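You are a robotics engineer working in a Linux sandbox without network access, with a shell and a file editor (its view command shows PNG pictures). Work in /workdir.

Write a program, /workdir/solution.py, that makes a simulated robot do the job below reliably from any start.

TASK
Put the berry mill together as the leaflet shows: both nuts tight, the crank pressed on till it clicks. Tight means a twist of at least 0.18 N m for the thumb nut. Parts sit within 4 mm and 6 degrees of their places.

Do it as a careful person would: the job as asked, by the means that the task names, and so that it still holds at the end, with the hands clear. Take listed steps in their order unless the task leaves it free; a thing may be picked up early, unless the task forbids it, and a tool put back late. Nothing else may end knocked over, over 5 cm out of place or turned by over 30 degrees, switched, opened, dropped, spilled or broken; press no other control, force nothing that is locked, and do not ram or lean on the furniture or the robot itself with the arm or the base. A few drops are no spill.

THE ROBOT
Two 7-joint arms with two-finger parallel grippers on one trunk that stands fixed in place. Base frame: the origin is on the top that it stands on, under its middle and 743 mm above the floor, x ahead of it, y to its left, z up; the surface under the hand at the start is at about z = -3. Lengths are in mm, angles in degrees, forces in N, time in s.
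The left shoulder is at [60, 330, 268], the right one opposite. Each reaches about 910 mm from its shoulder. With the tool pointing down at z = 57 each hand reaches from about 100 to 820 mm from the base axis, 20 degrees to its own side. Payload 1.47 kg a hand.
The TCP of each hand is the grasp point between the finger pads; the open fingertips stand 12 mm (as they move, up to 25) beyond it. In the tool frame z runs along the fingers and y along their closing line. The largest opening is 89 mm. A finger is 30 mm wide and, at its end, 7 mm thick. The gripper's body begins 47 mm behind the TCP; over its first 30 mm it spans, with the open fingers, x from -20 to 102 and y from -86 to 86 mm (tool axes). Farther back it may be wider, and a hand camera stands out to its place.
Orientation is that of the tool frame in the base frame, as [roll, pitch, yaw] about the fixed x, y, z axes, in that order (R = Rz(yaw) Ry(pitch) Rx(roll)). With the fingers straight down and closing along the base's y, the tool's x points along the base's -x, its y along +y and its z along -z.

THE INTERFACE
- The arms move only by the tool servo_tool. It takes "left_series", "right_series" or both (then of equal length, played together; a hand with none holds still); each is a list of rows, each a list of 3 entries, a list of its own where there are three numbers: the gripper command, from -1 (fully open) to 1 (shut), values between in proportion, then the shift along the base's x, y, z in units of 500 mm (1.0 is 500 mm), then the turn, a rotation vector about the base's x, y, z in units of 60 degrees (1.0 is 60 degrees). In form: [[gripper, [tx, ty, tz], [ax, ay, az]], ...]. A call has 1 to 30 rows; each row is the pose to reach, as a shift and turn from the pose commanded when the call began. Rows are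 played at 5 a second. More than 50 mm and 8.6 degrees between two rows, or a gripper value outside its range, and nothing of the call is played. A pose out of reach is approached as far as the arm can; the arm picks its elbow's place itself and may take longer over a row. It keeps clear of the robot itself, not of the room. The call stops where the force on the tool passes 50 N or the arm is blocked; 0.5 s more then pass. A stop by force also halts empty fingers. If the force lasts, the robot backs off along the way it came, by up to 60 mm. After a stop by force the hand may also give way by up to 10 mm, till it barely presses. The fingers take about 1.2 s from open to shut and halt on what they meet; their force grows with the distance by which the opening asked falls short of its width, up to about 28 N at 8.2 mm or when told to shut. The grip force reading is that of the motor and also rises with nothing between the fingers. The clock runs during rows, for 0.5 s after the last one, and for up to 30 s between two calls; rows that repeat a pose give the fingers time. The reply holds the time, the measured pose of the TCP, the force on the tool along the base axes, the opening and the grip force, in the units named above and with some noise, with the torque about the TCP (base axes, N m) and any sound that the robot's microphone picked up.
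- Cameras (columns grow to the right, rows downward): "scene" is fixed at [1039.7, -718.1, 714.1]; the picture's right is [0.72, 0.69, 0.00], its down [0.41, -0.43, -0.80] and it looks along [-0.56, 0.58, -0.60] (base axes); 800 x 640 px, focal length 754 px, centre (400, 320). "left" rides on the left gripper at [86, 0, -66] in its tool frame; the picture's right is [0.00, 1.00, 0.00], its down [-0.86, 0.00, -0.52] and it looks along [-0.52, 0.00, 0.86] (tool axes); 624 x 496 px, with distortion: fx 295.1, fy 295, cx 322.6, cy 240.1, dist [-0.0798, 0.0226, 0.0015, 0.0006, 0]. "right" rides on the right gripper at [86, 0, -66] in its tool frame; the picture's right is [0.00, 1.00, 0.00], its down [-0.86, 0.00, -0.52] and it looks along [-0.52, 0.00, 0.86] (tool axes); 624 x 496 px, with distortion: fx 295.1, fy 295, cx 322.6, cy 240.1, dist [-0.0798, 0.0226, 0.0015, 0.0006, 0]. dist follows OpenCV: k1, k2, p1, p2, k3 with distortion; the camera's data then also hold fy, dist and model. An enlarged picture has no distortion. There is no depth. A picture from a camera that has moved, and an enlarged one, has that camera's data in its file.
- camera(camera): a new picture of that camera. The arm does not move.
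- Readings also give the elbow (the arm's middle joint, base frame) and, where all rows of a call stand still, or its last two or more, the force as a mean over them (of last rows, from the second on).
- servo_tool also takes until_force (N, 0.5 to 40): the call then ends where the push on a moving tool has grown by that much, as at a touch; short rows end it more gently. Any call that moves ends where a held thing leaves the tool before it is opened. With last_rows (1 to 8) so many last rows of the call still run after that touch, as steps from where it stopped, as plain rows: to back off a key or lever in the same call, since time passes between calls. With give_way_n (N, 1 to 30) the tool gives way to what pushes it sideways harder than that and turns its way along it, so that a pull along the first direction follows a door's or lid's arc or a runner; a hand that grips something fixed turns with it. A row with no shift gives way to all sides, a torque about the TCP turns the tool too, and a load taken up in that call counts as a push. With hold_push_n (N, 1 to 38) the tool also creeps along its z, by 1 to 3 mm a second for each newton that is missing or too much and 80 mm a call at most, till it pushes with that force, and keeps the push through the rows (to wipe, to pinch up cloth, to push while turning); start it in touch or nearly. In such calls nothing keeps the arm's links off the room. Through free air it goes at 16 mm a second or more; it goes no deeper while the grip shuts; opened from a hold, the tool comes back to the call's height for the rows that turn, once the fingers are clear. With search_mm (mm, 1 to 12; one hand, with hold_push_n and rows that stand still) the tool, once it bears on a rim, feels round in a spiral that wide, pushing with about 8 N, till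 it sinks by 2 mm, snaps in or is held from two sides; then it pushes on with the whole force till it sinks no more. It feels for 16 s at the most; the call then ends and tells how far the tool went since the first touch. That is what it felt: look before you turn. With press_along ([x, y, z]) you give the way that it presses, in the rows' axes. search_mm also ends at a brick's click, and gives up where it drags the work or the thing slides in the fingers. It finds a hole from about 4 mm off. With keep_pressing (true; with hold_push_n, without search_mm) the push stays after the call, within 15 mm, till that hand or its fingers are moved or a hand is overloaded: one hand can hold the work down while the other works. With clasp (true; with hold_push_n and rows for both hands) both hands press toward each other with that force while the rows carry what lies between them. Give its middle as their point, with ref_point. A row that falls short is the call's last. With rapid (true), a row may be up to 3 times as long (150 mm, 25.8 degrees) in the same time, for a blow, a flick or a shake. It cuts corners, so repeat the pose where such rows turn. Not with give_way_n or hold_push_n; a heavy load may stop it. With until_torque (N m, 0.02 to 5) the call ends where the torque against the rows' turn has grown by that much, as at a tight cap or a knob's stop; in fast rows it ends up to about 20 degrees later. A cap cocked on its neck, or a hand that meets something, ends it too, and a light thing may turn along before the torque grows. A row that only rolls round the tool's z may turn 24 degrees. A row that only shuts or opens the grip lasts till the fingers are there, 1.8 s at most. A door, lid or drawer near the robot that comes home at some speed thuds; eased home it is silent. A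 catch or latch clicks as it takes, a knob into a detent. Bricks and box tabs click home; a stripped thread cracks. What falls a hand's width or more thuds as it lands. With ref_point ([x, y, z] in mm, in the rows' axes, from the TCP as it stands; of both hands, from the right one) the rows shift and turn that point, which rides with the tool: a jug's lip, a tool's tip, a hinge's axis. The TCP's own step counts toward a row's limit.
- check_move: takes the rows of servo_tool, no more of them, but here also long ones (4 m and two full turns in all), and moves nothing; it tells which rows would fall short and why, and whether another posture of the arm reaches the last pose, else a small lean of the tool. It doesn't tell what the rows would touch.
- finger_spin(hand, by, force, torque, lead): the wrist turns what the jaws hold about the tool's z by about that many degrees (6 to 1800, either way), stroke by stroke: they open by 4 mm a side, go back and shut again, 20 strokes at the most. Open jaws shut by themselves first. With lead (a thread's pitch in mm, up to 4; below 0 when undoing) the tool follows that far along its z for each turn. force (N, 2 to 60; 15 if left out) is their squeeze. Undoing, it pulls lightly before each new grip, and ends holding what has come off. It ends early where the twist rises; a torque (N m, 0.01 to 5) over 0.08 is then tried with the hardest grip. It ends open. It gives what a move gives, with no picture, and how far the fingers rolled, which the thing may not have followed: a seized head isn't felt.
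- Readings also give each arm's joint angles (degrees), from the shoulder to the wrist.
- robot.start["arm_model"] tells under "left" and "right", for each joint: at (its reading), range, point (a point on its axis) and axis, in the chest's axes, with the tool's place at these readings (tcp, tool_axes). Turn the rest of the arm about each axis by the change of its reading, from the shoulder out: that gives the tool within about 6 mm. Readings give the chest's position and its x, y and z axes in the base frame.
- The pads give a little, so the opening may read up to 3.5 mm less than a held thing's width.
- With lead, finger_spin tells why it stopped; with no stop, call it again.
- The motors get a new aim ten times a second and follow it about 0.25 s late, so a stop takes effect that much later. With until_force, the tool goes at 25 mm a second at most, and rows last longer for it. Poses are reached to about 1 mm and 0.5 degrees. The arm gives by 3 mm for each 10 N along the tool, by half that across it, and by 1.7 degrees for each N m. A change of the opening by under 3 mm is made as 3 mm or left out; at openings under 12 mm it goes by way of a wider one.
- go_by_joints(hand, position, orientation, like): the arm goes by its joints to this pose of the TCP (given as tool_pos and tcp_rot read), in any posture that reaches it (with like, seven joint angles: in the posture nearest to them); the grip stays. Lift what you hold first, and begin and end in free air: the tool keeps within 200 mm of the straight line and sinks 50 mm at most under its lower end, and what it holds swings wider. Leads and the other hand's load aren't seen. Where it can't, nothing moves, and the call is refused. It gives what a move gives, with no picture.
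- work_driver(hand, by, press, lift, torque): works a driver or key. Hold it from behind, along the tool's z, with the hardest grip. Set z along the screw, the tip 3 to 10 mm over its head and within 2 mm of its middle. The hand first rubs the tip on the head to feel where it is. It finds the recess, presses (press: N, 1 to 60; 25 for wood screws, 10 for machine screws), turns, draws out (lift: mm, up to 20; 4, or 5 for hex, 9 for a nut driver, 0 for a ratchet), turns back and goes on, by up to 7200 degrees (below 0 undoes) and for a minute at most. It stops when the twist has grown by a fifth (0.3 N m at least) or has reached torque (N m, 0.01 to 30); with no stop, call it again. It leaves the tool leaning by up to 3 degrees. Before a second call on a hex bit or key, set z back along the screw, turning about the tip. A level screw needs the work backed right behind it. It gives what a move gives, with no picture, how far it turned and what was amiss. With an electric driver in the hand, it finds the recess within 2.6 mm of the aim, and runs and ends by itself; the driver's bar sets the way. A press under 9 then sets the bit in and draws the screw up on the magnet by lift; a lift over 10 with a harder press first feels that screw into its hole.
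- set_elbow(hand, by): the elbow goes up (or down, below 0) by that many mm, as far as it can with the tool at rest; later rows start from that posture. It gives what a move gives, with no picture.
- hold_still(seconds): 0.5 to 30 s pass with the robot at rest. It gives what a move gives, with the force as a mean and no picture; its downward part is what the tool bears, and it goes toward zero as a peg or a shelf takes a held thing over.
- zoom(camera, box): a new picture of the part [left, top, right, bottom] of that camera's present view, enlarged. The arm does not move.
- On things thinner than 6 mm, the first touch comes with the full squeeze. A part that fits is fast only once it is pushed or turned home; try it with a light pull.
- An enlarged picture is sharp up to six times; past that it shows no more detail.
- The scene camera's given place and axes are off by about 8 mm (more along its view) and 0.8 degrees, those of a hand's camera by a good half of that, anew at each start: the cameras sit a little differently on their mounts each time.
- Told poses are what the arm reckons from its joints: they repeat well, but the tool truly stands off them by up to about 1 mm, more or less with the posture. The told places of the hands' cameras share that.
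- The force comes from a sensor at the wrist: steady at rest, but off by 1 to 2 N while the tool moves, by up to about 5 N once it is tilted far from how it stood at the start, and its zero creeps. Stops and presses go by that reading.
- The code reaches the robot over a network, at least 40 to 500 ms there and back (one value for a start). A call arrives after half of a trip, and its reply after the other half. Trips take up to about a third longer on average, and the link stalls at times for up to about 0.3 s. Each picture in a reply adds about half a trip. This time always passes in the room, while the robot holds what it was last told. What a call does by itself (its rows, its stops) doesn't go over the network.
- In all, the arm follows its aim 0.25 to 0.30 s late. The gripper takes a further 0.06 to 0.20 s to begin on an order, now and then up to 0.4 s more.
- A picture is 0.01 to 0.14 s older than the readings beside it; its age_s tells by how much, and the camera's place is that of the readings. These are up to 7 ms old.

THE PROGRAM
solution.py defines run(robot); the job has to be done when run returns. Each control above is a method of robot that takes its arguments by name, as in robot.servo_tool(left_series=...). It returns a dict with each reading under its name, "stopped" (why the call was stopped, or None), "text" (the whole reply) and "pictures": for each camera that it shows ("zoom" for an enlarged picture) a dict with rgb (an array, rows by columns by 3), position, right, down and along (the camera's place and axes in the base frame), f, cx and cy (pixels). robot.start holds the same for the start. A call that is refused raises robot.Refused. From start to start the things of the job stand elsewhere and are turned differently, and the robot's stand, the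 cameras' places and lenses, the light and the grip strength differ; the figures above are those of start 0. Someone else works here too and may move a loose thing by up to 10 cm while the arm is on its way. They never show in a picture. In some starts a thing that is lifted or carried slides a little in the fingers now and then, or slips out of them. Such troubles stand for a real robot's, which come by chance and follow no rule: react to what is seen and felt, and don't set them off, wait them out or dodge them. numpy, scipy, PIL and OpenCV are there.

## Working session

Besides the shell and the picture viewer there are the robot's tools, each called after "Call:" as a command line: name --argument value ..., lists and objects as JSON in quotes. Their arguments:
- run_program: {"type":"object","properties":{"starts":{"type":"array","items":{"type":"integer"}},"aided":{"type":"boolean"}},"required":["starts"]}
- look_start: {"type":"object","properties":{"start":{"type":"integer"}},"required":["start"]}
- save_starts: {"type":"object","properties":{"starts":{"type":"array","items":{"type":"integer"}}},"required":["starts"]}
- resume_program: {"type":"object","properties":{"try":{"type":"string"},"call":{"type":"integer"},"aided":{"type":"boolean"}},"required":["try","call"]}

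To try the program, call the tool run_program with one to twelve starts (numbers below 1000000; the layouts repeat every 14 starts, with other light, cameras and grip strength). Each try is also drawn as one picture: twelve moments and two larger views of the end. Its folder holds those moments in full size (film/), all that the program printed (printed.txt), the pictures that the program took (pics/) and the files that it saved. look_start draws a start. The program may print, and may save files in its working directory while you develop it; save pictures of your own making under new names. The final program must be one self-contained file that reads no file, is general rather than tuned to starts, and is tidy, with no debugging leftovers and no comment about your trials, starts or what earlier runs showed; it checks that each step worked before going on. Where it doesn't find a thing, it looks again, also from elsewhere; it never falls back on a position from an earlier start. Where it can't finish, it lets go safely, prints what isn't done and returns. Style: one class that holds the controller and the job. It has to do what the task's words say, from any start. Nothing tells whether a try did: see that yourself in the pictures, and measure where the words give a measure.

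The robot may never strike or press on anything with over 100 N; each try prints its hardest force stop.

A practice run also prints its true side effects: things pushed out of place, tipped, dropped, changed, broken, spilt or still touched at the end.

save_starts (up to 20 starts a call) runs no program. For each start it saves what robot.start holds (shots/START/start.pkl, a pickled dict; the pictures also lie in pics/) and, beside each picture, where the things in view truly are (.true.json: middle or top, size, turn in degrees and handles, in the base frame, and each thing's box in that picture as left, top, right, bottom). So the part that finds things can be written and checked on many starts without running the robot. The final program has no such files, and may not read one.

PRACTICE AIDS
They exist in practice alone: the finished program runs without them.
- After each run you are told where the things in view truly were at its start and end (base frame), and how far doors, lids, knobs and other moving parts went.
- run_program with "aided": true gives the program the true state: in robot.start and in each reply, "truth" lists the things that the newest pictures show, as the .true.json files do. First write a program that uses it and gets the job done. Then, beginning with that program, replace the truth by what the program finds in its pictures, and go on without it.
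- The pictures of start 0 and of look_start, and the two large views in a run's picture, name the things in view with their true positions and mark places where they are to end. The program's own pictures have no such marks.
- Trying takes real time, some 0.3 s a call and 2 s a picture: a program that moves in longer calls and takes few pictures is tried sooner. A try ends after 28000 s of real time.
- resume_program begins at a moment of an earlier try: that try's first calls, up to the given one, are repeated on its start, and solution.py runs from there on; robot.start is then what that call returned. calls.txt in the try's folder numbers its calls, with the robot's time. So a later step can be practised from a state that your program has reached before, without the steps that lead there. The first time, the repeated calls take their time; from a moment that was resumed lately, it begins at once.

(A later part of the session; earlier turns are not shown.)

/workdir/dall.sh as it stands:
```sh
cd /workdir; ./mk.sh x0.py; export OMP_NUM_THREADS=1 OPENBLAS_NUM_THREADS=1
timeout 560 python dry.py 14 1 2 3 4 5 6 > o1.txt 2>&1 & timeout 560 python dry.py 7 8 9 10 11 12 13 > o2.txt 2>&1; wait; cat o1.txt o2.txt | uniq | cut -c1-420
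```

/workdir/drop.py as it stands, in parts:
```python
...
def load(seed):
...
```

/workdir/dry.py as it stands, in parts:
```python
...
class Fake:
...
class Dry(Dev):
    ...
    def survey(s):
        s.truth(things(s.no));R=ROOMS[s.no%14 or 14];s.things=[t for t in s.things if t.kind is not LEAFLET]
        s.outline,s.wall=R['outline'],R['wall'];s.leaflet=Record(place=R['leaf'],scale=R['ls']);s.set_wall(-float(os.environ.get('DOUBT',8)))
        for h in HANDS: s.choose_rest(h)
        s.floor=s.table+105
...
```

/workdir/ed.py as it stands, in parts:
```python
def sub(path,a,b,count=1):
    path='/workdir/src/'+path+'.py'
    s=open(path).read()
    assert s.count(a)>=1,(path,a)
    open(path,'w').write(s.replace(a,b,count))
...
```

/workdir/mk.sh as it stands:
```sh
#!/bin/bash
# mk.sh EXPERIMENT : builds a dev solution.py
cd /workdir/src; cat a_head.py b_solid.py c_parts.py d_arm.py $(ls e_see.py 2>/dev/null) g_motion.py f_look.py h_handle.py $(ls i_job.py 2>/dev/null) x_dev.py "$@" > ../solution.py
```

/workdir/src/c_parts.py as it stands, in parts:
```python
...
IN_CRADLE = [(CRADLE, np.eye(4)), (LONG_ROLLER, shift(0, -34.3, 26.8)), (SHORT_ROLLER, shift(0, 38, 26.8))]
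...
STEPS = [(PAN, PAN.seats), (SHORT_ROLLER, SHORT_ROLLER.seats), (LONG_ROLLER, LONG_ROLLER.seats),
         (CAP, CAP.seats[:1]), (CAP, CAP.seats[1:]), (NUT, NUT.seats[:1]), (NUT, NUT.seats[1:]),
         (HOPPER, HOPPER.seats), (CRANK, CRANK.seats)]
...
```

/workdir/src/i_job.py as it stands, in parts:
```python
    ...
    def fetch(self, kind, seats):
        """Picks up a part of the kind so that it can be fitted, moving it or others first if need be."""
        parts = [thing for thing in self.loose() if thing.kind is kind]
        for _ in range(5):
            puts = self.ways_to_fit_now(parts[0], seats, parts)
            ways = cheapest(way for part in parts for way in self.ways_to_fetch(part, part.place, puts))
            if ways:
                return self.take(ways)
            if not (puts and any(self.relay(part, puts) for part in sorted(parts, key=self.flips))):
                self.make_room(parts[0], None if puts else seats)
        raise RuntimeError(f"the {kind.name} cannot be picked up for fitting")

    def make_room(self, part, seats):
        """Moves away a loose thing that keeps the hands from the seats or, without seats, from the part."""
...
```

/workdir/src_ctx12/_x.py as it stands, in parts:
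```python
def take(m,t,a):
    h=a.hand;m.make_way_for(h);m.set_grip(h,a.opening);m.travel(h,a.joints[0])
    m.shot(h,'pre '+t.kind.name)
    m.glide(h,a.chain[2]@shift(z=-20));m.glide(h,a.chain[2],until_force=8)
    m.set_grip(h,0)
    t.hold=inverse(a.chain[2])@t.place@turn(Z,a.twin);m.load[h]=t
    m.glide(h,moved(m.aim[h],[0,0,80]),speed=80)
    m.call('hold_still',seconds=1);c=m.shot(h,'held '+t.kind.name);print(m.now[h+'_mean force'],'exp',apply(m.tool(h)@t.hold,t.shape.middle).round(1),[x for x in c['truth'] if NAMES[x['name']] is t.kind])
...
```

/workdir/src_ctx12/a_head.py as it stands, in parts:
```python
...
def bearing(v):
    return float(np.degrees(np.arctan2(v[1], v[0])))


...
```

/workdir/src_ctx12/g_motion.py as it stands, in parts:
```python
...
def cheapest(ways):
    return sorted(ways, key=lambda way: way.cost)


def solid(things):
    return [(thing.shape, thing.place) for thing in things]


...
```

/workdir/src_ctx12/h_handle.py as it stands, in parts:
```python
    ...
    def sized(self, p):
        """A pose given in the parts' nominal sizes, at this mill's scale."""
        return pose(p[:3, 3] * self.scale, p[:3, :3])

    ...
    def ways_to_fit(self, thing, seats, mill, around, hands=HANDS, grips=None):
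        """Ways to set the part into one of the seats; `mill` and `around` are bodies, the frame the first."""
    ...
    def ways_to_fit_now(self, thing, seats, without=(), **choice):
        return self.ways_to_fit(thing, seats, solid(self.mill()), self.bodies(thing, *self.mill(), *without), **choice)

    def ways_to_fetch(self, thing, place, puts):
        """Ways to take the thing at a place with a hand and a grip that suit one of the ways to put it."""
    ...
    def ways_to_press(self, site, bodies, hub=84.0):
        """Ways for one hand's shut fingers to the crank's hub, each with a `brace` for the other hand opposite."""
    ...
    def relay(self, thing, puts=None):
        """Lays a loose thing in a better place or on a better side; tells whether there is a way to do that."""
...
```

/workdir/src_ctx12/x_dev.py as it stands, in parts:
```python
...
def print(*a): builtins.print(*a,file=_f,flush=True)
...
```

```bash
cd /workdir && cat src/g_motion.py; cat dry.py
```

```text
# -------------------------------------------------------------------- job

CAMERAS = (*HANDS, "scene")
SWIVELS = (0, 35, -35, 70, -70)
ARM_MARGIN = 12.0
MOST_ROWS = 30
FALLS_SHORT = "the tool falls short"
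HARDEST = 5.5  # the cost of a step beyond which the frame is better moved
NUT_TORQUE = 0.3  # N m, well over the 0.18 that counts as tight
OVERVIEWS = [(150, -170), (450, -330), (720, -150)]
FURTHER_OVERVIEWS = [(600, -560), (200, -580), (450, -30), (20, -120), (900, -200)]
STEEP_DIPS, LOW_DIPS = (70, 55, 40), (55, 70, 40)  # angles below level to look at, the liked one first
SURE, FAIRLY_SURE, STILL_THERE = 0.55, 0.4, 0.3  # how well edges and colours have to suit a thing
SLIPS = [turn(Y, angle) for angle in (0, 6, -6, 13, -13)] + [shift(x=6), shift(x=-6), shift(z=6)]


def cheapest(ways):
    return sorted(ways, key=lambda way: way.cost)


def solid(things):
    return [(thing.shape, thing.place) for thing in things]


class MillBuilder:
    """Controls the two arms and puts the mill together. A step that fails raises RuntimeError."""

    def __init__(self, robot):
        self.robot, self.now = robot, dict(robot.start)
        self.mishaps = (RuntimeError, ValueError, robot.Refused)
        self.opening = {hand: self.width(hand) for hand in HANDS}
        self.aim = {hand: self.tool(hand) for hand in HANDS}
        self.load = {hand: None for hand in HANDS}
        self.rest, self.first_figure = {}, np.vstack([self.figure(hand) for hand in HANDS])
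        self.things, self.room = [], []
        self.table, self.scale = 0.0, USUAL_SCALE
        self.frame = self.outline = self.leaflet = self.wall = None
        self.views, self.floor = [], 285.0
        self.mounts = {camera: np.eye(4) for camera in CAMERAS}
        self.tints = {camera: [] for camera in CAMERAS}
        self.way_out = {hand: [] for hand in HANDS}
        self.out_of_reach = {hand: [] for hand in HANDS}
        self.heard, self.keep_clear = [], []
        self.random = np.random.default_rng(0)

    # ---------------------------------------------------------- readings

    def call(self, control, **arguments):
        reply = getattr(self.robot, control)(**arguments)
        self.now.update(reply)
        self.heard += [line for line in reply["text"].splitlines() if line.startswith("heard")]
        for hand, thing in self.load.items():
            if thing:
                thing.place = self.tool(hand) @ thing.hold
                if "left the tool" in (reply.get("stopped") or ""):
                    self.aim[hand] = self.tool(hand)
                    self.feel_hold(hand)
                    raise RuntimeError(f"the {thing.kind.name} slid in the fingers")
        return reply

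    def feel_hold(self, hand):
        """Breaks off if the fingers have closed too far to be holding their part."""
        thing = self.load[hand]
        if self.width(hand) < max(thing.grip.width * self.scale - 6, 0.3):
            self.miss(thing, "has slipped out of the fingers")

    def miss(self, thing, how):
        """Notes that a thing has to be looked for again, first on what is beneath it, and breaks off the step."""
        self.load = {hand: None if load is thing else load for hand, load in self.load.items()}
        middle = apply(thing.place, thing.shape.middle)
        ground = middle[2] - cast(self.bodies(thing), middle, -Z[None])[0][0]
        thing.place = moved(thing.place, min(max(ground, self.table) - bottom(thing.shape, thing.place), 0) * Z)
        thing.lost = True
        raise RuntimeError(f"the {thing.kind.name} {how}")

    def tool(self, hand):
        rotation = Rotation.from_euler("xyz", self.now[hand + "_tcp_rot"], degrees=True)
        return pose(self.now[hand + "_tool_pos"], rotation.as_matrix())

    def joints(self, hand):
        return np.array(self.now[hand + "_joint angles"])

    def width(self, hand):
        return self.now[hand + "_grip_width"]

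    def force(self, hand):
        return np.array(self.now[hand + "_force"])

    def unloaded(self, hand):
        """Where the tool would stand if nothing pushed it."""
        tool = self.tool(hand)
        return tool @ pose(-(self.force(hand) @ tool[:3, :3]) * (0.15, 0.15, 0.3))

    # -------------------------------------------------- what is in the way

    def bodies(self, *without):
        """The room and the things in it, but for those named and those in the hands."""
        return self.room + solid(thing for thing in self.things if thing not in (*without, *self.load.values()))

    def scenery(self, *without):
        """What may hide something in a picture."""
        return self.room[1:] + solid(thing for thing in self.things if thing not in without and not thing.lost)

    def mill(self):
        """The frame and the parts that sit in it."""
        return [thing for thing in self.things if thing.seat is not None]

    def loose(self):
        return [thing for thing in self.things if thing.seat is None and thing.kind.seats]

    def gear(self, hand):
        """The gripper and what it holds, as balls in the tool frame."""
        balls, load = hand_balls(self.width(hand)), self.load[hand]
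        if load:
            points = apply(load.hold, skin(load.shape))
            balls = np.vstack([balls, np.c_[points, np.full(len(points), 2.0)]])
        return balls

    def figure(self, hand, joints=None, loaded=True):
        """An arm with its column and gripper, as balls in the base frame."""
        frames = link_frames(hand, self.joints(hand) if joints is None else joints)
        gear = self.gear(hand) if loaded else hand_balls(self.width(hand))
        tool = self.tool(hand)[None] if joints is None else tool_of(*frames)
        return np.vstack([column(hand), np.c_[arm_centres(hand, *frames)[0], ARM_BALLS[:, 3]],
                          np.c_[carried(tool, gear)[0], gear[:, 3]]])

    def arm_gaps(self, hand, joints, bodies, partner, gear=None):
        """For each posture, how much room the arm has to spare; with `gear`, the gripper too."""
        frames = link_frames(hand, joints)
        arm, radii = arm_centres(hand, *frames), ARM_BALLS[:, 3]
        balls = hand_balls(WIDEST) if gear is None else gear
        ends, own, fore = carried(tool_of(*frames), balls), column(hand), ARM_LINKS >= 3
        gaps = [body_gaps(arm[:, ARM_LINKS > 0], radii[ARM_LINKS > 0], bodies) - ARM_MARGIN,
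                ball_gaps(arm, radii, partner[:, :3], partner[:, 3]) - ARM_MARGIN,
                ball_gaps(ends, balls[:, 3], partner[:, :3], partner[:, 3]) - ARM_MARGIN,
                ball_gaps(ends, balls[:, 3], own[:, :3], own[:, 3]) - ARM_MARGIN,
                ball_gaps(arm[:, fore], radii[fore], own[:, :3], own[:, 3]) - ARM_MARGIN,
                ball_gaps(ends, balls[:, 3], arm[:, ARM_LINKS < 4], radii[ARM_LINKS < 4]) - ARM_MARGIN,
                ball_gaps(arm[:, ARM_LINKS > 3], radii[ARM_LINKS > 3],
                          arm[:, ARM_LINKS < 2], radii[ARM_LINKS < 2]) - ARM_MARGIN]
        if gear is not None:
            gaps.append(body_gaps(ends, balls[:, 3], bodies))
        return np.min(gaps, axis=0)

    def postures(self, hand, chains, bodies, partner=None):
        """For chains of tool poses (n, steps, 4, 4): costs (inf where none fits) and the postures along them."""
        partner = self.figure(other(hand), self.rest.get(other(hand))) if partner is None else partner
        tools = np.repeat(chains, len(SWIVELS), axis=0)
        found, costs = np.zeros((*tools.shape[:2], 7)), np.zeros(len(tools))
        alive = np.arange(len(tools))
        joints = seed_postures(hand, chains[:, 0], SWIVELS) if len(tools) else None
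        for step in range(tools.shape[1]):
            if len(alive):
                joints, solved = solve_joints(hand, tools[alive, step], joints, wrap_wrist=step == 0)
                alive, joints = alive[solved], joints[solved]
            if len(alive):
                gaps = self.arm_gaps(hand, joints, bodies, partner)
                costs[alive] = np.maximum(costs[alive], awkwardness(joints) + 2 * np.clip(1 - gaps / 28, 0, 1))
                found[alive, step] = joints
                alive, joints = alive[gaps > 0], joints[gaps > 0]
        costs = np.where(np.isin(np.arange(len(tools)), alive), costs, np.inf).reshape(-1, len(SWIVELS))
        best = np.arange(len(chains)) * len(SWIVELS) + costs.argmin(1)
        return costs.min(1), found[best]

    # ------------------------------------------------------------ moving

    def glide(self, hand, *poses, speed=120.0, wait=1, **options):
        """Moves the tool along straight lines at about `speed` mm a second; returns why it was stopped, if it was."""
        command, steps = float(np.clip(1 - 2 * self.opening[hand] / WIDEST, -1, 1)), []
        for last, goal in zip((self.aim[hand], *poses), poses):
            distance, angle = apart(last, goal)
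            count = int(max(distance, angle * 6) / (speed / 5)) + 1
            steps += [blend(last, goal, number / count) for number in range(1, count + 1)]
        steps += steps[-1:] * wait
        for first in range(0, len(steps), MOST_ROWS):
            some = steps[first:first + MOST_ROWS]
            rows = [[command, (step[:3] / 500).tolist(), (step[3:] / 60).tolist()]
                    for step in (gap(self.aim[hand], each) for each in some)]
            stopped = self.call("servo_tool", **{hand + "_series": rows}, **options)["stopped"]
            if not (stopped or "hold_push_n" in options) and apart(self.unloaded(hand), some[-1])[0] > 10:
                stopped = FALLS_SHORT
                self.out_of_reach[hand].append(steps[-1])
            self.aim[hand] = self.unloaded(hand) if stopped or "hold_push_n" in options else some[-1]
            if stopped:
                return stopped
        return None

    def touch(self, hand, goal, speed=25.0, force=3.0):
        """Moves the tool toward the goal; tells whether it met something, twice in the same place."""
        last = None
        while self.glide(hand, goal, speed=speed if last is None else min(speed, 12), until_force=force):
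            if last is not None and apart(last, self.aim[hand])[0] < 1.5:
                return True
            last = self.aim[hand]
        return False

    def set_grip(self, hand, opening):
        if abs(opening - self.opening[hand]) > 0.5:
            self.opening[hand] = float(np.clip(opening, 0, WIDEST))
            self.glide(hand, self.aim[hand], wait=3 + int(abs(self.width(hand) - opening) / 14))

    def route(self, hand, goal):
        """Postures by which the arm gets to the goal posture through free air, or None."""
        start, bodies, gear = self.joints(hand), self.bodies(), self.gear(hand)
        partner = self.figure(other(hand))
        ends = np.array([start, goal])
        need = np.minimum(self.arm_gaps(hand, ends, bodies, partner, gear) - 2, 22)
        upright = forward(hand, ends)[:, 2, 2].max() + (0.2 if self.load[hand] else 1.0)
        floor = min(self.floor, lowest(forward(hand, ends), gear).min()) - 8

        def free(joints):
            aside = np.linalg.norm((joints[:, None] - ends) * JOINT_WEIGHTS, axis=2)
            wanted = np.minimum((need + 1.5 * aside).min(1), np.maximum(need.min(), 0) + 22).clip(None, 22)
            tools = forward(hand, joints)
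            return ((self.arm_gaps(hand, joints, bodies, partner, gear) >= np.minimum(wanted, eager))
                    & (tools[:, 2, 2] <= upright) & (lowest(tools, gear) > floor))

        for count, spread, links, eager in ((0, 0, 0, 22), (50, 14, 0, 22), (120, 25, 5, 12), (300, 45, 8, 4)):
            between = start + self.random.uniform(-0.1, 1.1, (count, 1)).clip(0, 1) * (goal - start)
            between += self.random.normal(0, spread, (count, 7)) * (1, 0.7, 0.7, 0.7, 0.4, 0.5, 1)
            between += self.random.uniform(0, 35, (count, 2)) @ [(0, -1, 0, 0, 0, 1, 0), (0, 0, 0, -1, 0, 1, 0)]
            between = np.vstack([between.clip(LOWEST, HIGHEST), escapes(hand, ends, count // 5, self.random)])
            path = shortest_path(np.vstack([ends, between[free(between)]]) if count else ends, links, free)
            if path is not None:
                return path if len(path) < 4 else shortest_path(np.vstack([ends, path[1:-1]]), len(path), free)
        return None

    def swing(self, hand, goal):
        """One joint move. Where the robot will not make it, the tool is led along the same way."""
        tool = forward(hand, goal)[0]
        angles = Rotation.from_matrix(tool[:3, :3]).as_euler("xyz", degrees=True)
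        try:
            stopped = self.call("go_by_joints", hand=hand, position=tool[:3, 3].tolist(),
                                orientation=angles.tolist(), like=goal.tolist())["stopped"]
            self.aim[hand] = self.tool(hand)
        except self.robot.Refused:
            stopped = self.glide(hand, *forward(hand, np.linspace(self.joints(hand), goal, 7)[1:]), speed=180)
        if stopped:
            reached = self.toward_wall(self.figure(hand))
            if "leant on" in self.now["text"] and reached > -45:
                self.set_wall(reached - 3)
            raise RuntimeError(f"the {hand} arm was stopped on its way")

    def travel(self, hand, goal, needed=True):
        """Brings the arm to a posture through free air; tells whether there is a way, unless one is needed."""
        self.withdraw(hand)
        for _ in range(3):
            path = self.route(hand, goal)
            if path is None:
                break
            for posture in (end for start, stop in zip(path, path[1:]) for end in legs(hand, start, stop)):
                self.swing(hand, posture)
                if np.abs(self.joints(hand) - posture).max() > 12:
                    break
            else:
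                return True
        there = max(apart(self.tool(hand), forward(hand, goal)[0])) < 5
        if needed and not there:
            raise RuntimeError(f"the {hand} arm finds no free way")
        return there

    def choose_rest(self, hand):
        """A folded posture in which the arm leaves the table to the other one."""
        folds = np.array([(heading, lift, 0, elbow, 0, 180 - elbow - lift, 0) for heading in range(-100, 91, 10)
                          for lift, elbow in ((-50, 150), (-50, 125), (-30, 100), (-20, 80), (-5, 60))], float)
        gaps = self.arm_gaps(hand, folds, self.bodies(), column(other(hand)), hand_balls(WIDEST))
        inward, low = np.clip(folds[:, 0] / 60 + 0.6, 0, 1), np.maximum(620 - forward(hand, folds)[:, 2, 3], 0)
        worth = np.minimum(gaps, 22) - np.abs(folds[:, 0] + 70) / 30 + folds[:, 3] / 20 - inward * low / 30
        worth += np.minimum(-apply(inverse(self.wall), forward(hand, folds)[:, :3, 3])[:, 1], 220) / 15
        self.rest[hand] = folds[worth.argmax()]

    def parked(self, hand):
        return np.abs(self.joints(hand) - self.rest[hand]).max() < 8

    def make_way_for(self, hand):
        """Parks the other arm."""
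        if not self.parked(other(hand)):
            self.travel(other(hand), self.rest[other(hand)])

    def withdraw(self, hand):
        """Leads the tool back into free air by the way that was noted when it went in."""
        poses, self.way_out[hand] = self.way_out[hand], self.way_out[hand][-1:]
        if poses:
            self.glide(hand, *poses, speed=80)
        self.way_out[hand] = []

    def begin(self, ways, alone=True):
        """Brings a hand to the start of the first of the ways that it can get to; returns that way."""
        barred = []
        for way in ways:
            if len(barred) < 5 and all(np.abs(way.joints[0] - each).max() > 25 for each in barred):
                if alone:
                    self.make_way_for(way.hand)
                self.withdraw(way.hand)
                if not self.load[way.hand]:
                    self.set_grip(way.hand, way.opening)
                if self.travel(way.hand, way.joints[0], needed=False):
                    return way
                barred.append(way.joints[0])
        raise RuntimeError("no hand finds a free way to the work")

import sys,pickle,time
exec(open('solution.py').read())
from show import things
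ROOMS=pickle.load(open('rooms.pkl','rb'))
class Refused(Exception): pass
class Fake:
    Refused=Refused
    def __init__(s,st):
        s.start=st;s.q={h:np.array(st[h+'_joint angles']) for h in HANDS};s.w={h:89. for h in HANDS};s.n=0;s.t=0
        st.update(s.state())
    def state(s,stop=None,text=''):
        d=dict(stopped=stop,text=text);s.n+=1
        for h in HANDS:
            T=forward(h,s.q[h])[0]
            d.update({h+'_tool_pos':T[:3,3].tolist(),h+'_tcp_rot':Rotation.from_matrix(T[:3,:3]).as_euler('xyz',degrees=True).tolist(),h+'_joint angles':s.q[h].tolist(),h+'_grip_width':s.w[h],h+'_force':[0,0,0]})
        return d
    def go_by_joints(s,hand,position,orientation,like): s.t+=1+np.abs(s.q[hand]-like).max()/40;s.q[hand]=np.array(like);return s.state()
    def servo_tool(s,**k):
        h='left' if 'left_series' in k else 'right';rows=k[h+'_series'];assert 1<=len(rows)<=30;T0=s.m.aim[h];last=np.zeros(6)
        for g,t,a in rows:
            st=np.r_[np.array(t)*500,np.array(a)*60];assert np.linalg.norm((st-last)[:3])<=50 and apart(nudge(st),nudge(last))[1]<=8.6,(st,last);last=st
            T=pose(T0[:3,3]+st[:3],nudge(st)[:3,:3]@T0[:3,:3]);q,ok=solve_joints(h,T[None],s.q[h][None]);s.q[h]=q[0]
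        if not ok[0]: print('  SHORT',h,apart(forward(h,q)[0],T),q.round())
        s.t+=len(rows)*.2+.5
        s.w[h]=(1-g)/2*89
        if g==1 and s.m.gw: s.w[h]=s.m.gw
        return s.state('touch' if k.get('until_force')==3 and s.m.tch else None,'heard: snap' if 'hold_push_n' in k and 'search_mm' not in k else '')
    def finger_spin(s,hand,by,**k):
        s.k=getattr(s,'k',0)+1;s.w[hand]=37.
        for a in (.3,.3,.4):
            q,ok=solve_joints(hand,(forward(hand,s.q[hand])[0]@turn(Z,by*a))[None],s.q[hand][None]);s.q[hand]=q[0]
            if not ok[0]: print('  SHORT spin')
        return s.state('torque asked for' if s.k%2==0 else None)
class Dry(Dev):
    gw=0;tch=False
    def call(s,c,**k): return MillBuilder.call(s,c,**k)
    def survey(s):
        s.truth(things(s.no));R=ROOMS[s.no%14 or 14];s.things=[t for t in s.things if t.kind is not LEAFLET]
        s.outline,s.wall=R['outline'],R['wall'];s.leaflet=Record(place=R['leaf'],scale=R['ls']);s.set_wall(-float(os.environ.get('DOUBT',8)))
        for h in HANDS: s.choose_rest(h)
        s.floor=s.table+105
    def sight(s,*a): pass
    def check_neighbours(s,*a): pass
    def check_hold(s,*a): pass
    def find_again(s,t): t.lost=False
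    def check_seat(s,t,h=None):
        t.seat=t.seats[len(t.seats)//2];t.place=s.frame.place@s.sized(t.seat);t.lost=False;return True
    def reach_for(s,w):
        s.gw=w.grip.width*s.scale;MillBuilder.reach_for(s,w);s.say(f'{w.thing.kind.name[:4]}:{w.hand[0]}{w.cost:.1f}')
    def lay(s,w): s.say(f'LAY{w.path.places[-1][:2,3].round().astype(int)}');MillBuilder.lay(s,w)
    def choose_site(s):
        r=MillBuilder.choose_site(s);s.say(f'SITE {s.frame.place[:2,3].round()},{bearing(s.frame.place[:3,0]):.0f}->'+(f'{r[:2,3].round()},{bearing(r[:3,0]):.0f}' if r is not None else 'none'));return r
    def start_thread(s,h): MillBuilder.start_thread(s,h);return True
    def feel_in(s,h,*a):
        s.tch=s.load[h].kind is CRANK;r=MillBuilder.feel_in(s,h,*a);s.tch=False;return r
    def press_on(s,c): s.gw=0;s.tch=True;MillBuilder.press_on(s,c)
    def say(s,x): builtins.print(x,f'({time.time()-s.t0:.0f})',end=' ',flush=True)
if __name__=='__main__':
  for no in map(int,sys.argv[1:]):
    r=Fake(pickle.load(open(f'shots/{no}/start.pkl','rb')));m=Dry(r);r.m=m;m.no=no;m.t0=time.time();m.say(f'== {no}')
    m.build_mill();print('   calls',r.n,'robot time',int(r.t),'cpu',int(time.time()-m.t0))
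```

```bash
cd /workdir && cat o1.txt o2.txt | uniq | cut -c1-420; sed -n 95,171p src/c_parts.py
```

```text
== 14 (0) pan:r1.1 (2) shor:r0.5 (3) long:l1.4 (3) cap:l0.5 (5) cap:r0.8 (5) nut:r0.3 (6) nut:l0.5 (6) nut:l5.5 (8) LAY[220  90] (8) nut:r0.6 (8) nut:r0.2 (9) hopp:r3.4 (9) cran:l2.1 (11) The mill is put together.
   calls 203 robot time 395 cpu 11
== 1 (0) SITE [244. 314.],-94->[344. 314.],-154 (19) nut:r0.1 (24) LAY[400   0] (24) fram:l0.4 (25) pan:l2.0 (29) LAY[226  34] (29) pan:l3.7 (30) shor:l0.3 (31) long:l0.6 (32) cap:l0.5 (33) cap:l4.5 (33) nut:l0.3 (34) nut:l0.2 (34) nut:l0.7 (35) nut:l1.2 (36) hopp:l0.1 (38) cran:l1.9 (38) The mill is put together.
   calls 216 robot time 413 cpu 40
== 2 (0) pan:r1.4 (2) shor:r0.7 (3) long:l1.0 (3) cap:r0.8 (4) cap:r1.1 (5) nut:r0.3 (6) nut:r0.2 (6) nut:r0.2 (7) nut:r0.1 (8) hopp:r0.1 (9) cran:r2.0 (10) The mill is put together.
   calls 182 robot time 354 cpu 10
== 3 (0) SITE [427.  68.],50->[427.  18.],30 (22) fram:l0.0 (23) pan:r1.9 (26) shor:l0.7 (28) long:l0.6 (28) cap:l0.4 (30) cap:l1.1 (31) nut:l0.3 (32) nut:l0.2 (33) nut:l0.3 (34) nut:l0.2 (35) hopp:r1.4 (36) cran:r2.3 (37) The mill is put together.
   calls 203 robot time 389 cpu 38
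== 4 (0) pan:r0.7 (3) shor:r0.3 (4) long:l1.7 (4) cap:l0.3 (7) cap:l0.5 (8) nut:l0.3 (9) nut:l0.2 (10) nut:r1.3 (12) nut:r0.2 (13) hopp:r0.1 (14) cran:r2.0 (15) The mill is put together.
   calls 190 robot time 369 cpu 18
== 5 (0) SITE [481.  83.],-165->[581.  33.],-165 (27) fram:l0.0 (27) pan:r0.8 (31) LAY[ 681 -186] (31) pan:l0.9 (31) shor:l0.3 (34) long:l0.5 (34) cap:l0.4 (36) cap:r0.8 (37) nut:l0.6 (38) nut:l0.2 (38) nut:r0.6 (39) nut:r0.2 (40) hopp:l2.7 (40) cran:l1.9 (41) The mill is put together.
   calls 215 robot time 426 cpu 42
== 6 (0) pan:l3.1 (2) shor:l0.5 (3) long:l0.8 (3) cap:l0.6 (5) cap:l2.9 (6) nut:l0.4 (7) nut:l0.2 (8) nut:l2.3 (8) nut:l0.8 (9) hopp:l0.2 (11) cran:l2.9 (11) The mill is put together.
   calls 186 robot time 367 cpu 12
== 7 (0) SITE [404.  14.],46->[354. 114.],46 (13) pan:r0.6 (14) LAY[ 297 -315] (14) cap:r0.1 (20) LAY[265 225] (20) fram:l0.0 (21) pan:r2.6 (24) shor:l0.6 (25) long:l0.5 (25) cap:r0.7 (27) cap:l1.5 (28) nut:l0.3 (28) nut:l0.1 (29) nut:l0.3 (30) nut:l0.2 (31) hopp:l0.4 (32) cran:l2.6 (34) The mill is put together.
   calls 241 robot time 473 cpu 35
== 8 (0) pan:r1.0 (2) shor:r0.3 (3) long:r0.8 (3) cap:r0.5 (4) cap:r0.5 (5) nut:r0.3 (6) nut:r0.1 (6) nut:r1.3 (6) nut:r0.1 (7) hopp:r2.1 (8) cran:r2.4 (9) LAY[475 -40] (9) cran:r1.7 (10) The mill is put together.
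   calls 192 robot time 369 cpu 10
== 9 (0) SITE [157. -66.],-108->[ 307. -116.],-108 (22) pan:l0.6 (25) LAY[569 141] (25) nut:l0.1 (31) LAY[ 445 -135] (31) fram:l0.0 (31) pan:l2.9 (34) shor:l0.6 (38) long:l1.1 (38) cap:l0.4 (40) cap:l0.5 (41) nut:l0.3 (42) nut:l0.2 (43) nut:l0.3 (43) nut:l0.9 (44) hopp:r0.6 (45) cran:r3.6 (46) The mill is put together.
   calls 222 robot time 424 cpu 46
== 10 (0) pan:r3.1 (3) shor:r2.5 (3) long:l2.3 (6) LAY[ 253 -128] (6) long:l0.9 (6) cap:l0.5 (8) cap:l2.0 (8) nut:l0.3 (9) nut:l0.2 (10) nut:l1.4 (11) nut:l1.2 (11) hopp:l0.2 (13) cran:l6.7 (14) The mill is put together.
   calls 202 robot time 408 cpu 17
== 11 (0) pan:r1.9 (2) shor:r0.4 (4) long:r0.8 (5) cap:r0.4 (6) cap:r0.9 (7) nut:r0.3 (8) nut:r0.2 (9) nut:l0.6 (9) nut:l0.2 (10) hopp:r1.1 (11) cran:r3.0 (13) LAY[754   4] (13) cran:r3.2 (13) The mill is put together.
   calls 198 robot time 390 cpu 14
== 12 (0) SITE [ 355. -199.],-85->[ 455. -199.],-85 (28) fram:r0.0 (28) pan:r3.4 (31) shor:r0.4 (33) long:l1.5 (34) cap:l0.4 (35) cap:l6.2 (36) nut:l0.3 (41) nut:l0.2 (42) nut:r0.5 (42) nut:r0.1 (43) hopp:r0.0 (44) cran:r1.9 (45) The mill is put together.
   calls 197 robot time 386 cpu 45
== 13 (0) pan:r0.8 (2) shor:r0.3 (4) long:r0.6 (5) cap:r0.4 (6) cap:r1.8 (7) nut:r0.3 (8) nut:r0.2 (8) nut:r0.2 (9) nut:r0.1 (10) hopp:r4.6 (10) cran:r1.8 (12) LAY[539  24] (12) cran:r2.0 (13) The mill is put together.
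   calls 195 robot time 388 cpu 14
    search: the push with which the hand gropes for the seat.
    after: moves in the tool's frame that the hand must be able to make there.
    play, blur: how far it may be, and how far it may merely look, off its seat, along and about the seat's axes.
    marks: the solids that tell it from itself turned about.
    """
    return Record(name=name, solids=solids, grips=list(grips), pinches=list(grips) + list(pinches), faces=faces,
                  twins=twins, seats=list(seats), way=list(way), feel=feel, short=short, search=search,
                  after=list(after), play=np.array(play), blur=blur, marks=marks)


def roller(name, shaft_end, slot, drop, **more):
    return kind(name, roller_solids(shaft_end), grips([(0, 0, 0)], Y, -Z, 38, (7,), FAN[:5]),
                grips([(0, 0, 0)], Y, -Z, 38, (5,), FAN[5:])
                + grips([(x, 0, 0) for x in (-20, 0, 20)], Y, -Z, 38, (2,), FAN[:5], 1.5)
                + grips([(x, 0, 0) for x in (-36, 36)], Y, -Z, 38, (4,), FAN[:5], 2.5)
                + grips([(x, 0, 0) for x in (-66, 66)], Y, -Z, 11, (7,), FAN[:3], 3),
                seats=[shift(0, slot, 99.6)], way=[(0, 0, 85), (0, 0, 45), (0, 0, drop)], feel=0.0,
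                blur=(8, 4, 8, 180, 4, 4), **more)


FAN = (0, 15, -15, 30, -30, 45, -45)
FAR = (30, -30, 45, -45, 60, -60, 70, -70)
ROUND = range(-180, 180, 15)
LEAN = np.array([0, -34.7, -64.6])
SLOPE = unit(np.array([0, 89.5, -33.2]))
STROKE = 170.0
FRAME = kind("frame", frame_solids(), grips([(x, 0, POST_HEIGHT) for x in (-64, 64)], X, -Z, 32, (32,), FAN[:5]),
             marks=FRAME_MARKS)
PAN = kind("pan", pan_solids(), grips([(0, -83, 24)], X, -Z, 13, (8, 4), (0, 10, 20, 30, 40, 50, -15, -30)),
           grips([(0, -83, 24)], X, -Z, 13, (6,), ROUND, 0.5) + grips([(0, -83, 24.5)], Z, Y, 17, (6,), ROUND, 0.5)
           + grips([(0, -80, 24)], X, Z, 13, (4,), FAR, 0.5, True)
           + grips([(x, y, 27) for x in (-43.7, 43.7) for y in (0, -35, 35)], X, -Z, 2.5, (10,), FAN, 2)
           + grips([(0, 63.7, 27)], Y, -Z, 2.5, (10,), FAN, 2),
           faces=((-Z, 0), (Y, 1), (Z, 2), (X, 2), (-X, 2)), seats=[shift(0, -4.5, 12.5)],
           way=[(0, -130, 80), (0, -130, 22), (0, -65, 22), (0, -30, 5), (0, 0, 5)], marks=pan_solids()[-1:])
SHORT_ROLLER = roller("short roller", 74, 21, 15, twins=(0, 180))
LONG_ROLLER = roller("long roller", 104, -21, 21, marks=[rod(0, (0, 0), 5.5, 80, 104, STEEL, 12)])
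CAP = kind("cap", cap_solids(),
           grips([(0, 0, 21)], X, -Z, 28, (4, 0), FAN) + grips([(0, 0, 21)], Y, -Z, 72, (4, 0), FAN[:5], 1),
           grips([(0, 0, 19)], X, -Z, 28, (3,), ROUND, 0.5) + grips([(0, 0, 20)], Y, -Z, 72, (4, 0), ROUND, 1)
           + grips([(0, 0, 20)], Y, Z, 72, (1,), FAR, 1, True),
           faces=((-Z, 0), (X, 1), (-X, 1), (Z, 2)), twins=(0, 180),
           seats=[shift(x, 0, 106.6) for x in (-62, 62)], way=[(0, 0, 85), (0, 0, 40), (0, 0, 0)], search=8)
NUT = kind("nut", nut_solids(), grips([(0, 0, 9)], X, -Z, 25.4, (5.5,), (0,)),
           [grip for side in (Z, -Z) for grip in grips([(0, 0, 9)], X, side, 25.4, (1,), FAR, low=True)]
           + grips([(0, 0, 9)], X, -Z, 25.4, (3,), ROUND, 0.5),
           faces=((-Z, 0), (Y, 1), (Z, 2)), twins=range(0, 360, 30),
           seats=[shift(x, 0, 133.1) for x in (-62, 62)], way=[(0, 0, 70), (0, 0, 30), (0, 0, 9)], search=6,
           after=[turn(Z, share * STROKE) for share in (0.3, 0.65, 1, 0.5, 0)], play=(3.3, 3.3, 9, 0.3, 0.3, 30))
HOPPER = kind("hopper", hopper_solids(),
              grips([(42, 0, 78)], X, -Z, 8, (14,), FAN)
              + grips([(42, y, 78) for y in (-40, 40)], X, -Z, 8, (14,), FAN, 1.5)
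              + grips([(0, 76, 78.5)], np.cross(X, LEAN), LEAN, 7, (14,), FAN, 1.5),
              grips([(42, 0, 36)], X, Z, 8, (14,), ROUND, 0.5) + grips([(0, 48.6, 10)], Y, Z, 8.4, (8,), ROUND, 1.5)
              + grips([(0, 79, 84)], np.cross(X, LEAN), LEAN, 7, (8,), FAR, 1.5),
              faces=((-Z, 0), (X, 1), (SLOPE, 1), (Z, 2)), twins=(0, 180),
              seats=[shift(0, 0, 100.3)], way=[(0, 0, 90), (0, 0, 50), (0, 0, 0)], search=5)
CRANK = kind("crank", crank_solids(),
             [grip for side in (Y, -Y) for grip in grips([(48, 0, -63.4)], Z, side, 22, (7, 4), FAN[:5], low=True)],
             [grip for side in (Y, -Y) for grip in grips([(22.1, 0, -36)], X, side, 9.7, (4,), (0, *FAR), 0.5, True)
              + grips([(48, 0, -63.4)], Z, side, 22, (7, 4), FAN[5:], low=True)
              + grips([(51.3, 0, -63.4)], X, side, 68.7, (4,), (0, *FAR), 1, True)],
             faces=((Y, 0), (-Y, 0)), seats=[shift(82, -21, 99.6) @ turn(X, angle) for angle in range(-90, 91, 15)],
             way=[(60, 0, 60), (45, 0, 0), (28, 0, 0), (0, 0, 0)], short=6.5, search=5,
             play=(13, 0.7, 0.7, 20, 9, 5))
FULL_CRADLE = kind("rollers", roller_solids(104, (-34.3, 26.8)) + roller_solids(74, (38, 26.8)) + cradle_solids(),
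                   marks=[rod(0, (-34.3, 26.8), 5.5, 80, 104, STEEL, 12)])
CRADLE = kind("cradle", cradle_solids(), twins=(0, 180))
IN_CRADLE = [(CRADLE, np.eye(4)), (LONG_ROLLER, shift(0, -34.3, 26.8)), (SHORT_ROLLER, shift(0, 38, 26.8))]
LEAFLET = kind("leaflet", leaflet_solids())
STEPS = [(PAN, PAN.seats), (SHORT_ROLLER, SHORT_ROLLER.seats), (LONG_ROLLER, LONG_ROLLER.seats),
         (CAP, CAP.seats[:1]), (CAP, CAP.seats[1:]), (NUT, NUT.seats[:1]), (NUT, NUT.seats[1:]),
         (HOPPER, HOPPER.seats), (CRANK, CRANK.seats)]
WORK_SPACE = [box((-135, 190), (-100, 100), (0, 100), ROBOT), box((-65, 65), (-280, 0), (0, 100), ROBOT)]
PRINTED = {44: (-107, 85), 120: (-154, -51, 51, 154), 196: (-154, -51, 51, 154)}  # its pictures, by height
```

```bash
cd /workdir && ./mk.sh x0.py && export OMP_NUM_THREADS=1 OPENBLAS_NUM_THREADS=1 && cat > t100.py <<'E'
import sys
sys.argv=sys.argv[:1]+sys.argv[1:]
exec(open('dry.py').read().split("if __name__")[0])
for no in map(int,sys.argv[1:]):
    r=Fake(pickle.load(open(f'shots/{no}/start.pkl','rb')));m=Dry(r);r.m=m;m.no=no;m.t0=time.time()
    m.survey()
    site=m.frame.place
    around = m.room + solid(thing for thing in m.things if thing.kind in dict(IN_CRADLE))
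    parts = [next(thing for thing in m.things if thing.kind is kind) for kind, _ in STEPS]
    mill = [(m.frame.shape, site)] + [(part.shape, site @ m.sized(seats[len(seats) // 2])) for part, (_, seats) in zip(parts, STEPS)]
    out=[]
    for step in range(len(STEPS)+1):
        ways = (m.ways_to_press(site, mill + around) if step == len(STEPS) else m.ways_to_fit(parts[step], STEPS[step][1], mill[:step + 1], around))
        out.append(f'{ways[0].cost:.1f}/{len(ways)}' if ways else 'none')
    print(no,site[:2,3].round(),round(bearing(site[:3,0])),out)
E
python t100.py 14 1 2 3 4 5 6 & python t100.py 7 8 9 10 11 12 13; wait
```

```text
7 [404.  14.] 46 ['none', '0.2/36', '0.3/11', '0.1/90', '0.1/86', '0.1/28', '0.1/28', '0.0/193', '1.4/123', '1.0/6']
14 [406.  66.] -68 ['0.2/40', '0.2/40', '0.4/4', '0.1/64', '0.1/64', '0.2/26', '0.1/26', '0.0/188', '1.4/194', '0.4/6']
8 [ 491. -247.] 8 ['0.1/24', '0.2/26', '0.4/1', '0.1/42', '0.1/34', '0.1/16', '0.1/14', '0.1/154', '1.4/99', '0.4/6']
1 [244. 314.] -94 ['none', '1.4/20', '3.3/2', '0.5/28', '0.5/26', '1.2/16', '1.2/16', '0.1/75', '1.4/125', '0.8/3']
9 [157. -66.] -108 ['none', '0.3/28', '0.7/10', '0.1/64', '0.6/30', '0.2/32', '0.9/18', '0.0/138', '2.5/46', '3.8/4']
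2 [482. -92.] 94 ['0.2/4', '0.2/36', '0.4/12', '0.1/80', '0.1/96', '0.2/28', '0.1/30', '0.0/166', '1.4/158', '0.3/6']
10 [149.  70.] 106 ['0.1/48', '0.8/28', '0.5/4', '0.1/64', '0.8/30', '0.1/32', '1.3/16', '0.1/134', '1.6/48', '1.6/4']
3 [427.  68.] 50 ['none', '0.2/34', '0.4/4', '0.1/56', '0.1/60', '0.2/28', '0.1/28', '0.0/205', '1.4/109', '1.1/6']
11 [522. -68.] 170 ['0.2/6', '0.3/36', '0.4/4', '0.1/56', '0.1/64', '0.2/28', '0.2/30', '0.0/169', '1.4/200', '0.3/6']
4 [ 390. -177.] 30 ['0.1/24', '0.2/38', '0.3/11', '0.1/80', '0.1/86', '0.2/32', '0.2/28', '0.0/174', '1.4/89', '0.7/6']
12 [ 355. -199.] -85 ['none', '0.2/36', '0.4/12', '0.1/64', '0.1/60', '0.1/32', '0.2/28', '0.0/148', '1.5/67', '0.5/5']
5 [481.  83.] -165 ['none', '0.2/36', '0.4/12', '0.1/84', '0.1/96', '0.2/26', '0.1/24', '0.0/177', '1.4/171', '0.3/6']
13 [ 502. -193.] 142 ['0.1/28', '0.2/32', '0.3/10', '0.1/56', '0.0/88', '0.2/14', '0.1/28', '0.0/143', '1.5/192', '0.6/3']
6 [319. 249.] 177 ['0.5/24', '0.3/32', '0.4/11', '0.1/78', '0.4/54', '0.2/30', '0.8/16', '0.0/168', '2.3/59', '1.3/6']
```

```bash
cd /workdir && cat ed.py && python - <<'E'
from ed import *
sub('i_job','''        for _ in range(5):
            puts = self.ways_to_fit_now(parts[0], seats, parts)
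            ways = cheapest(way for part in parts for way in self.ways_to_fetch(part, part.place, puts))
            if ways:
                return self.take(ways)
            if not (puts and any(self.relay(part, puts) for part in sorted(parts, key=self.flips))):
                self.make_room(parts[0], None if puts else seats)
''','''        for leeway in (2.5, 2.5, *[np.inf] * 4):
            puts = self.ways_to_fit_now(parts[0], seats, parts)
            puts = [put for put in puts if put.cost < puts[0].cost + leeway]
            ways = cheapest(way for part in parts for way in self.ways_to_fetch(part, part.place, puts))
            if ways:
                return self.take(ways)
            if not (puts and any(self.relay(part, puts) for part in sorted(parts, key=self.flips))) and leeway > 2.5:
                self.make_room(parts[0], None if puts else seats)
''')
E
bash dall.sh
```

```text
def sub(path,a,b,count=1):
    path='/workdir/src/'+path+'.py'
    s=open(path).read()
    assert s.count(a)>=1,(path,a)
    open(path,'w').write(s.replace(a,b,count))
def between(path,a,b,new):
    """replace from the start of a up to (not including) b"""
    path='/workdir/src/'+path+'.py'
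    s=open(path).read();i=s.index(a);j=s.index(b,i+1) if b else len(s)
    open(path,'w').write(s[:i]+new+s[j:])
== 14 (0) pan:r1.1 (4) shor:r0.5 (5) long:l1.4 (5) cap:l0.5 (7) cap:r0.8 (8) nut:r0.3 (8) nut:l0.5 (9) nut:l5.5 (11) LAY[220  90] (11) nut:r0.6 (12) nut:r0.2 (13) hopp:r3.4 (14) cran:l2.1 (16) The mill is put together.
   calls 203 robot time 395 cpu 16
== 1 (0) SITE [244. 314.],-94->[344. 314.],-154 (26) nut:r0.1 (33) LAY[400   0] (33) fram:l0.4 (34) pan:l2.0 (40) LAY[226  34] (40) pan:l3.7 (40) shor:l0.3 (42) long:l0.6 (43) cap:l0.5 (44) cap:l4.5 (44) nut:l0.3 (45) nut:l0.2 (45) nut:l0.7 (46) nut:l1.2 (47) hopp:l0.1 (50) cran:l1.9 (51) The mill is put together.
   calls 216 robot time 413 cpu 53
== 2 (0) pan:r1.4 (3) shor:r0.7 (4) long:l1.0 (4) cap:r0.8 (5) cap:r1.1 (6) nut:r0.3 (7) nut:r0.2 (8) nut:r0.2 (8) nut:r0.1 (9) hopp:r0.1 (11) cran:r2.0 (12) The mill is put together.
   calls 182 robot time 354 cpu 13
== 3 (0) SITE [427.  68.],50->[427.  18.],30 (24) fram:l0.0 (26) pan:r1.9 (29) shor:l0.7 (31) long:l0.6 (31) cap:l0.4 (33) cap:l1.1 (34) nut:l0.3 (35) nut:l0.2 (36) nut:l0.3 (37) nut:l0.2 (38) hopp:r1.4 (39) cran:r2.3 (40) The mill is put together.
   calls 203 robot time 389 cpu 42
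== 4 (0) pan:r0.7 (3) shor:r0.3 (4) long:l1.7 (5) cap:l0.3 (7) cap:l0.5 (9) nut:l0.3 (10) nut:l0.2 (11) nut:r1.3 (13) nut:r0.2 (14) hopp:r0.1 (16) cran:r2.0 (17) The mill is put together.
   calls 190 robot time 369 cpu 20
== 5 (0) SITE [481.  83.],-165->[581.  33.],-165 (31) fram:l0.0 (31) pan:r0.8 (36) LAY[ 681 -186] (36) pan:l0.9 (36) shor:l0.3 (40) long:l0.5 (40) cap:l0.4 (42) cap:r0.8 (44) nut:l0.6 (44) nut:l0.2 (45) nut:r0.6 (46) nut:r0.2 (47) hopp:l2.7 (47) cran:l1.9 (49) The mill is put together.
   calls 215 robot time 426 cpu 50
== 6 (0) pan:l3.1 (3) shor:l0.5 (4) long:l0.8 (4) cap:l0.6 (6) cap:l2.9 (7) nut:l0.4 (8) nut:l0.2 (10) nut:l2.3 (10) nut:l0.8 (11) hopp:l0.2 (13) cran:l2.9 (14) The mill is put together.
   calls 186 robot time 367 cpu 14
== 7 (0) SITE [404.  14.],46->[354. 114.],46 (18) pan:r0.6 (20) LAY[ 297 -315] (20) cap:r0.1 (28) LAY[265 225] (28) fram:l0.0 (30) pan:r2.6 (33) shor:l0.6 (34) long:l0.5 (35) cap:r0.7 (37) cap:l1.5 (38) nut:l0.3 (39) nut:l0.1 (40) nut:l0.3 (41) nut:l0.2 (42) hopp:l0.4 (45) cran:l2.6 (47) The mill is put together.
   calls 241 robot time 473 cpu 49
== 8 (0) pan:r1.0 (2) shor:r0.3 (4) long:r0.8 (4) cap:r0.5 (6) cap:r0.5 (6) nut:r0.3 (7) nut:r0.1 (8) nut:r1.3 (8) nut:r0.1 (9) hopp:r2.1 (10) cran:r2.4 (11) LAY[475 -40] (11) cran:r1.7 (12) The mill is put together.
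   calls 192 robot time 369 cpu 13
== 9 (0) SITE [157. -66.],-108->[ 307. -116.],-108 (25) pan:l0.6 (29) LAY[569 141] (29) nut:l0.1 (36) LAY[ 445 -135] (36) fram:l0.0 (37) pan:l2.9 (40) shor:l0.6 (43) long:l1.1 (44) cap:l0.4 (46) cap:l0.5 (47) nut:l0.3 (48) nut:l0.2 (49) nut:l0.3 (50) nut:l0.9 (51) hopp:r0.6 (52) cran:r3.6 (53) The mill is put together.
   calls 222 robot time 424 cpu 53
== 10 (0) pan:r3.1 (3) shor:r2.5 (3) long:l2.3 (6) LAY[ 253 -128] (6) long:l0.9 (7) cap:l0.5 (9) cap:l2.0 (9) nut:l0.3 (10) nut:l0.2 (11) nut:l1.4 (11) nut:l1.2 (12) hopp:l0.2 (14) cran:l0.3 (52) LAY[445 -20] (52) cran:l0.7 (96) LAY[445 -20] (96) cran:l7.4 (96) The mill is put together.
   calls 228 robot time 450 cpu 100
== 11 (0) pan:r1.9 (3) shor:r0.4 (5) long:r0.8 (6) cap:r0.4 (8) cap:r0.9 (8) nut:r0.3 (10) nut:r0.2 (11) nut:l0.6 (12) nut:l0.2 (13) hopp:r1.1 (15) cran:r3.0 (17) LAY[754   4] (17) cran:r3.2 (18) The mill is put together.
   calls 198 robot time 390 cpu 19
== 12 (0) SITE [ 355. -199.],-85->[ 455. -199.],-85 (35) fram:r0.0 (35) pan:r3.4 (39) shor:r0.4 (41) long:l1.5 (43) cap:l0.4 (45) cap:l6.2 (47) nut:l0.3 (54) nut:l0.2 (56) nut:r0.5 (56) nut:r0.1 (57) hopp:r0.0 (59) cran:r1.9 (60) The mill is put together.
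   calls 197 robot time 386 cpu 61
== 13 (0) pan:r0.8 (4) shor:r0.3 (6) long:r0.6 (7) cap:r0.4 (9) cap:r1.8 (10) nut:r0.3 (11) nut:r0.2 (12) nut:r0.2 (13) nut:r0.1 (15) hopp:r4.6 (15) cran:r1.8 (17) LAY[539  24] (18) cran:r2.0 (19) The mill is put together.
   calls 195 robot time 388 cpu 20
```

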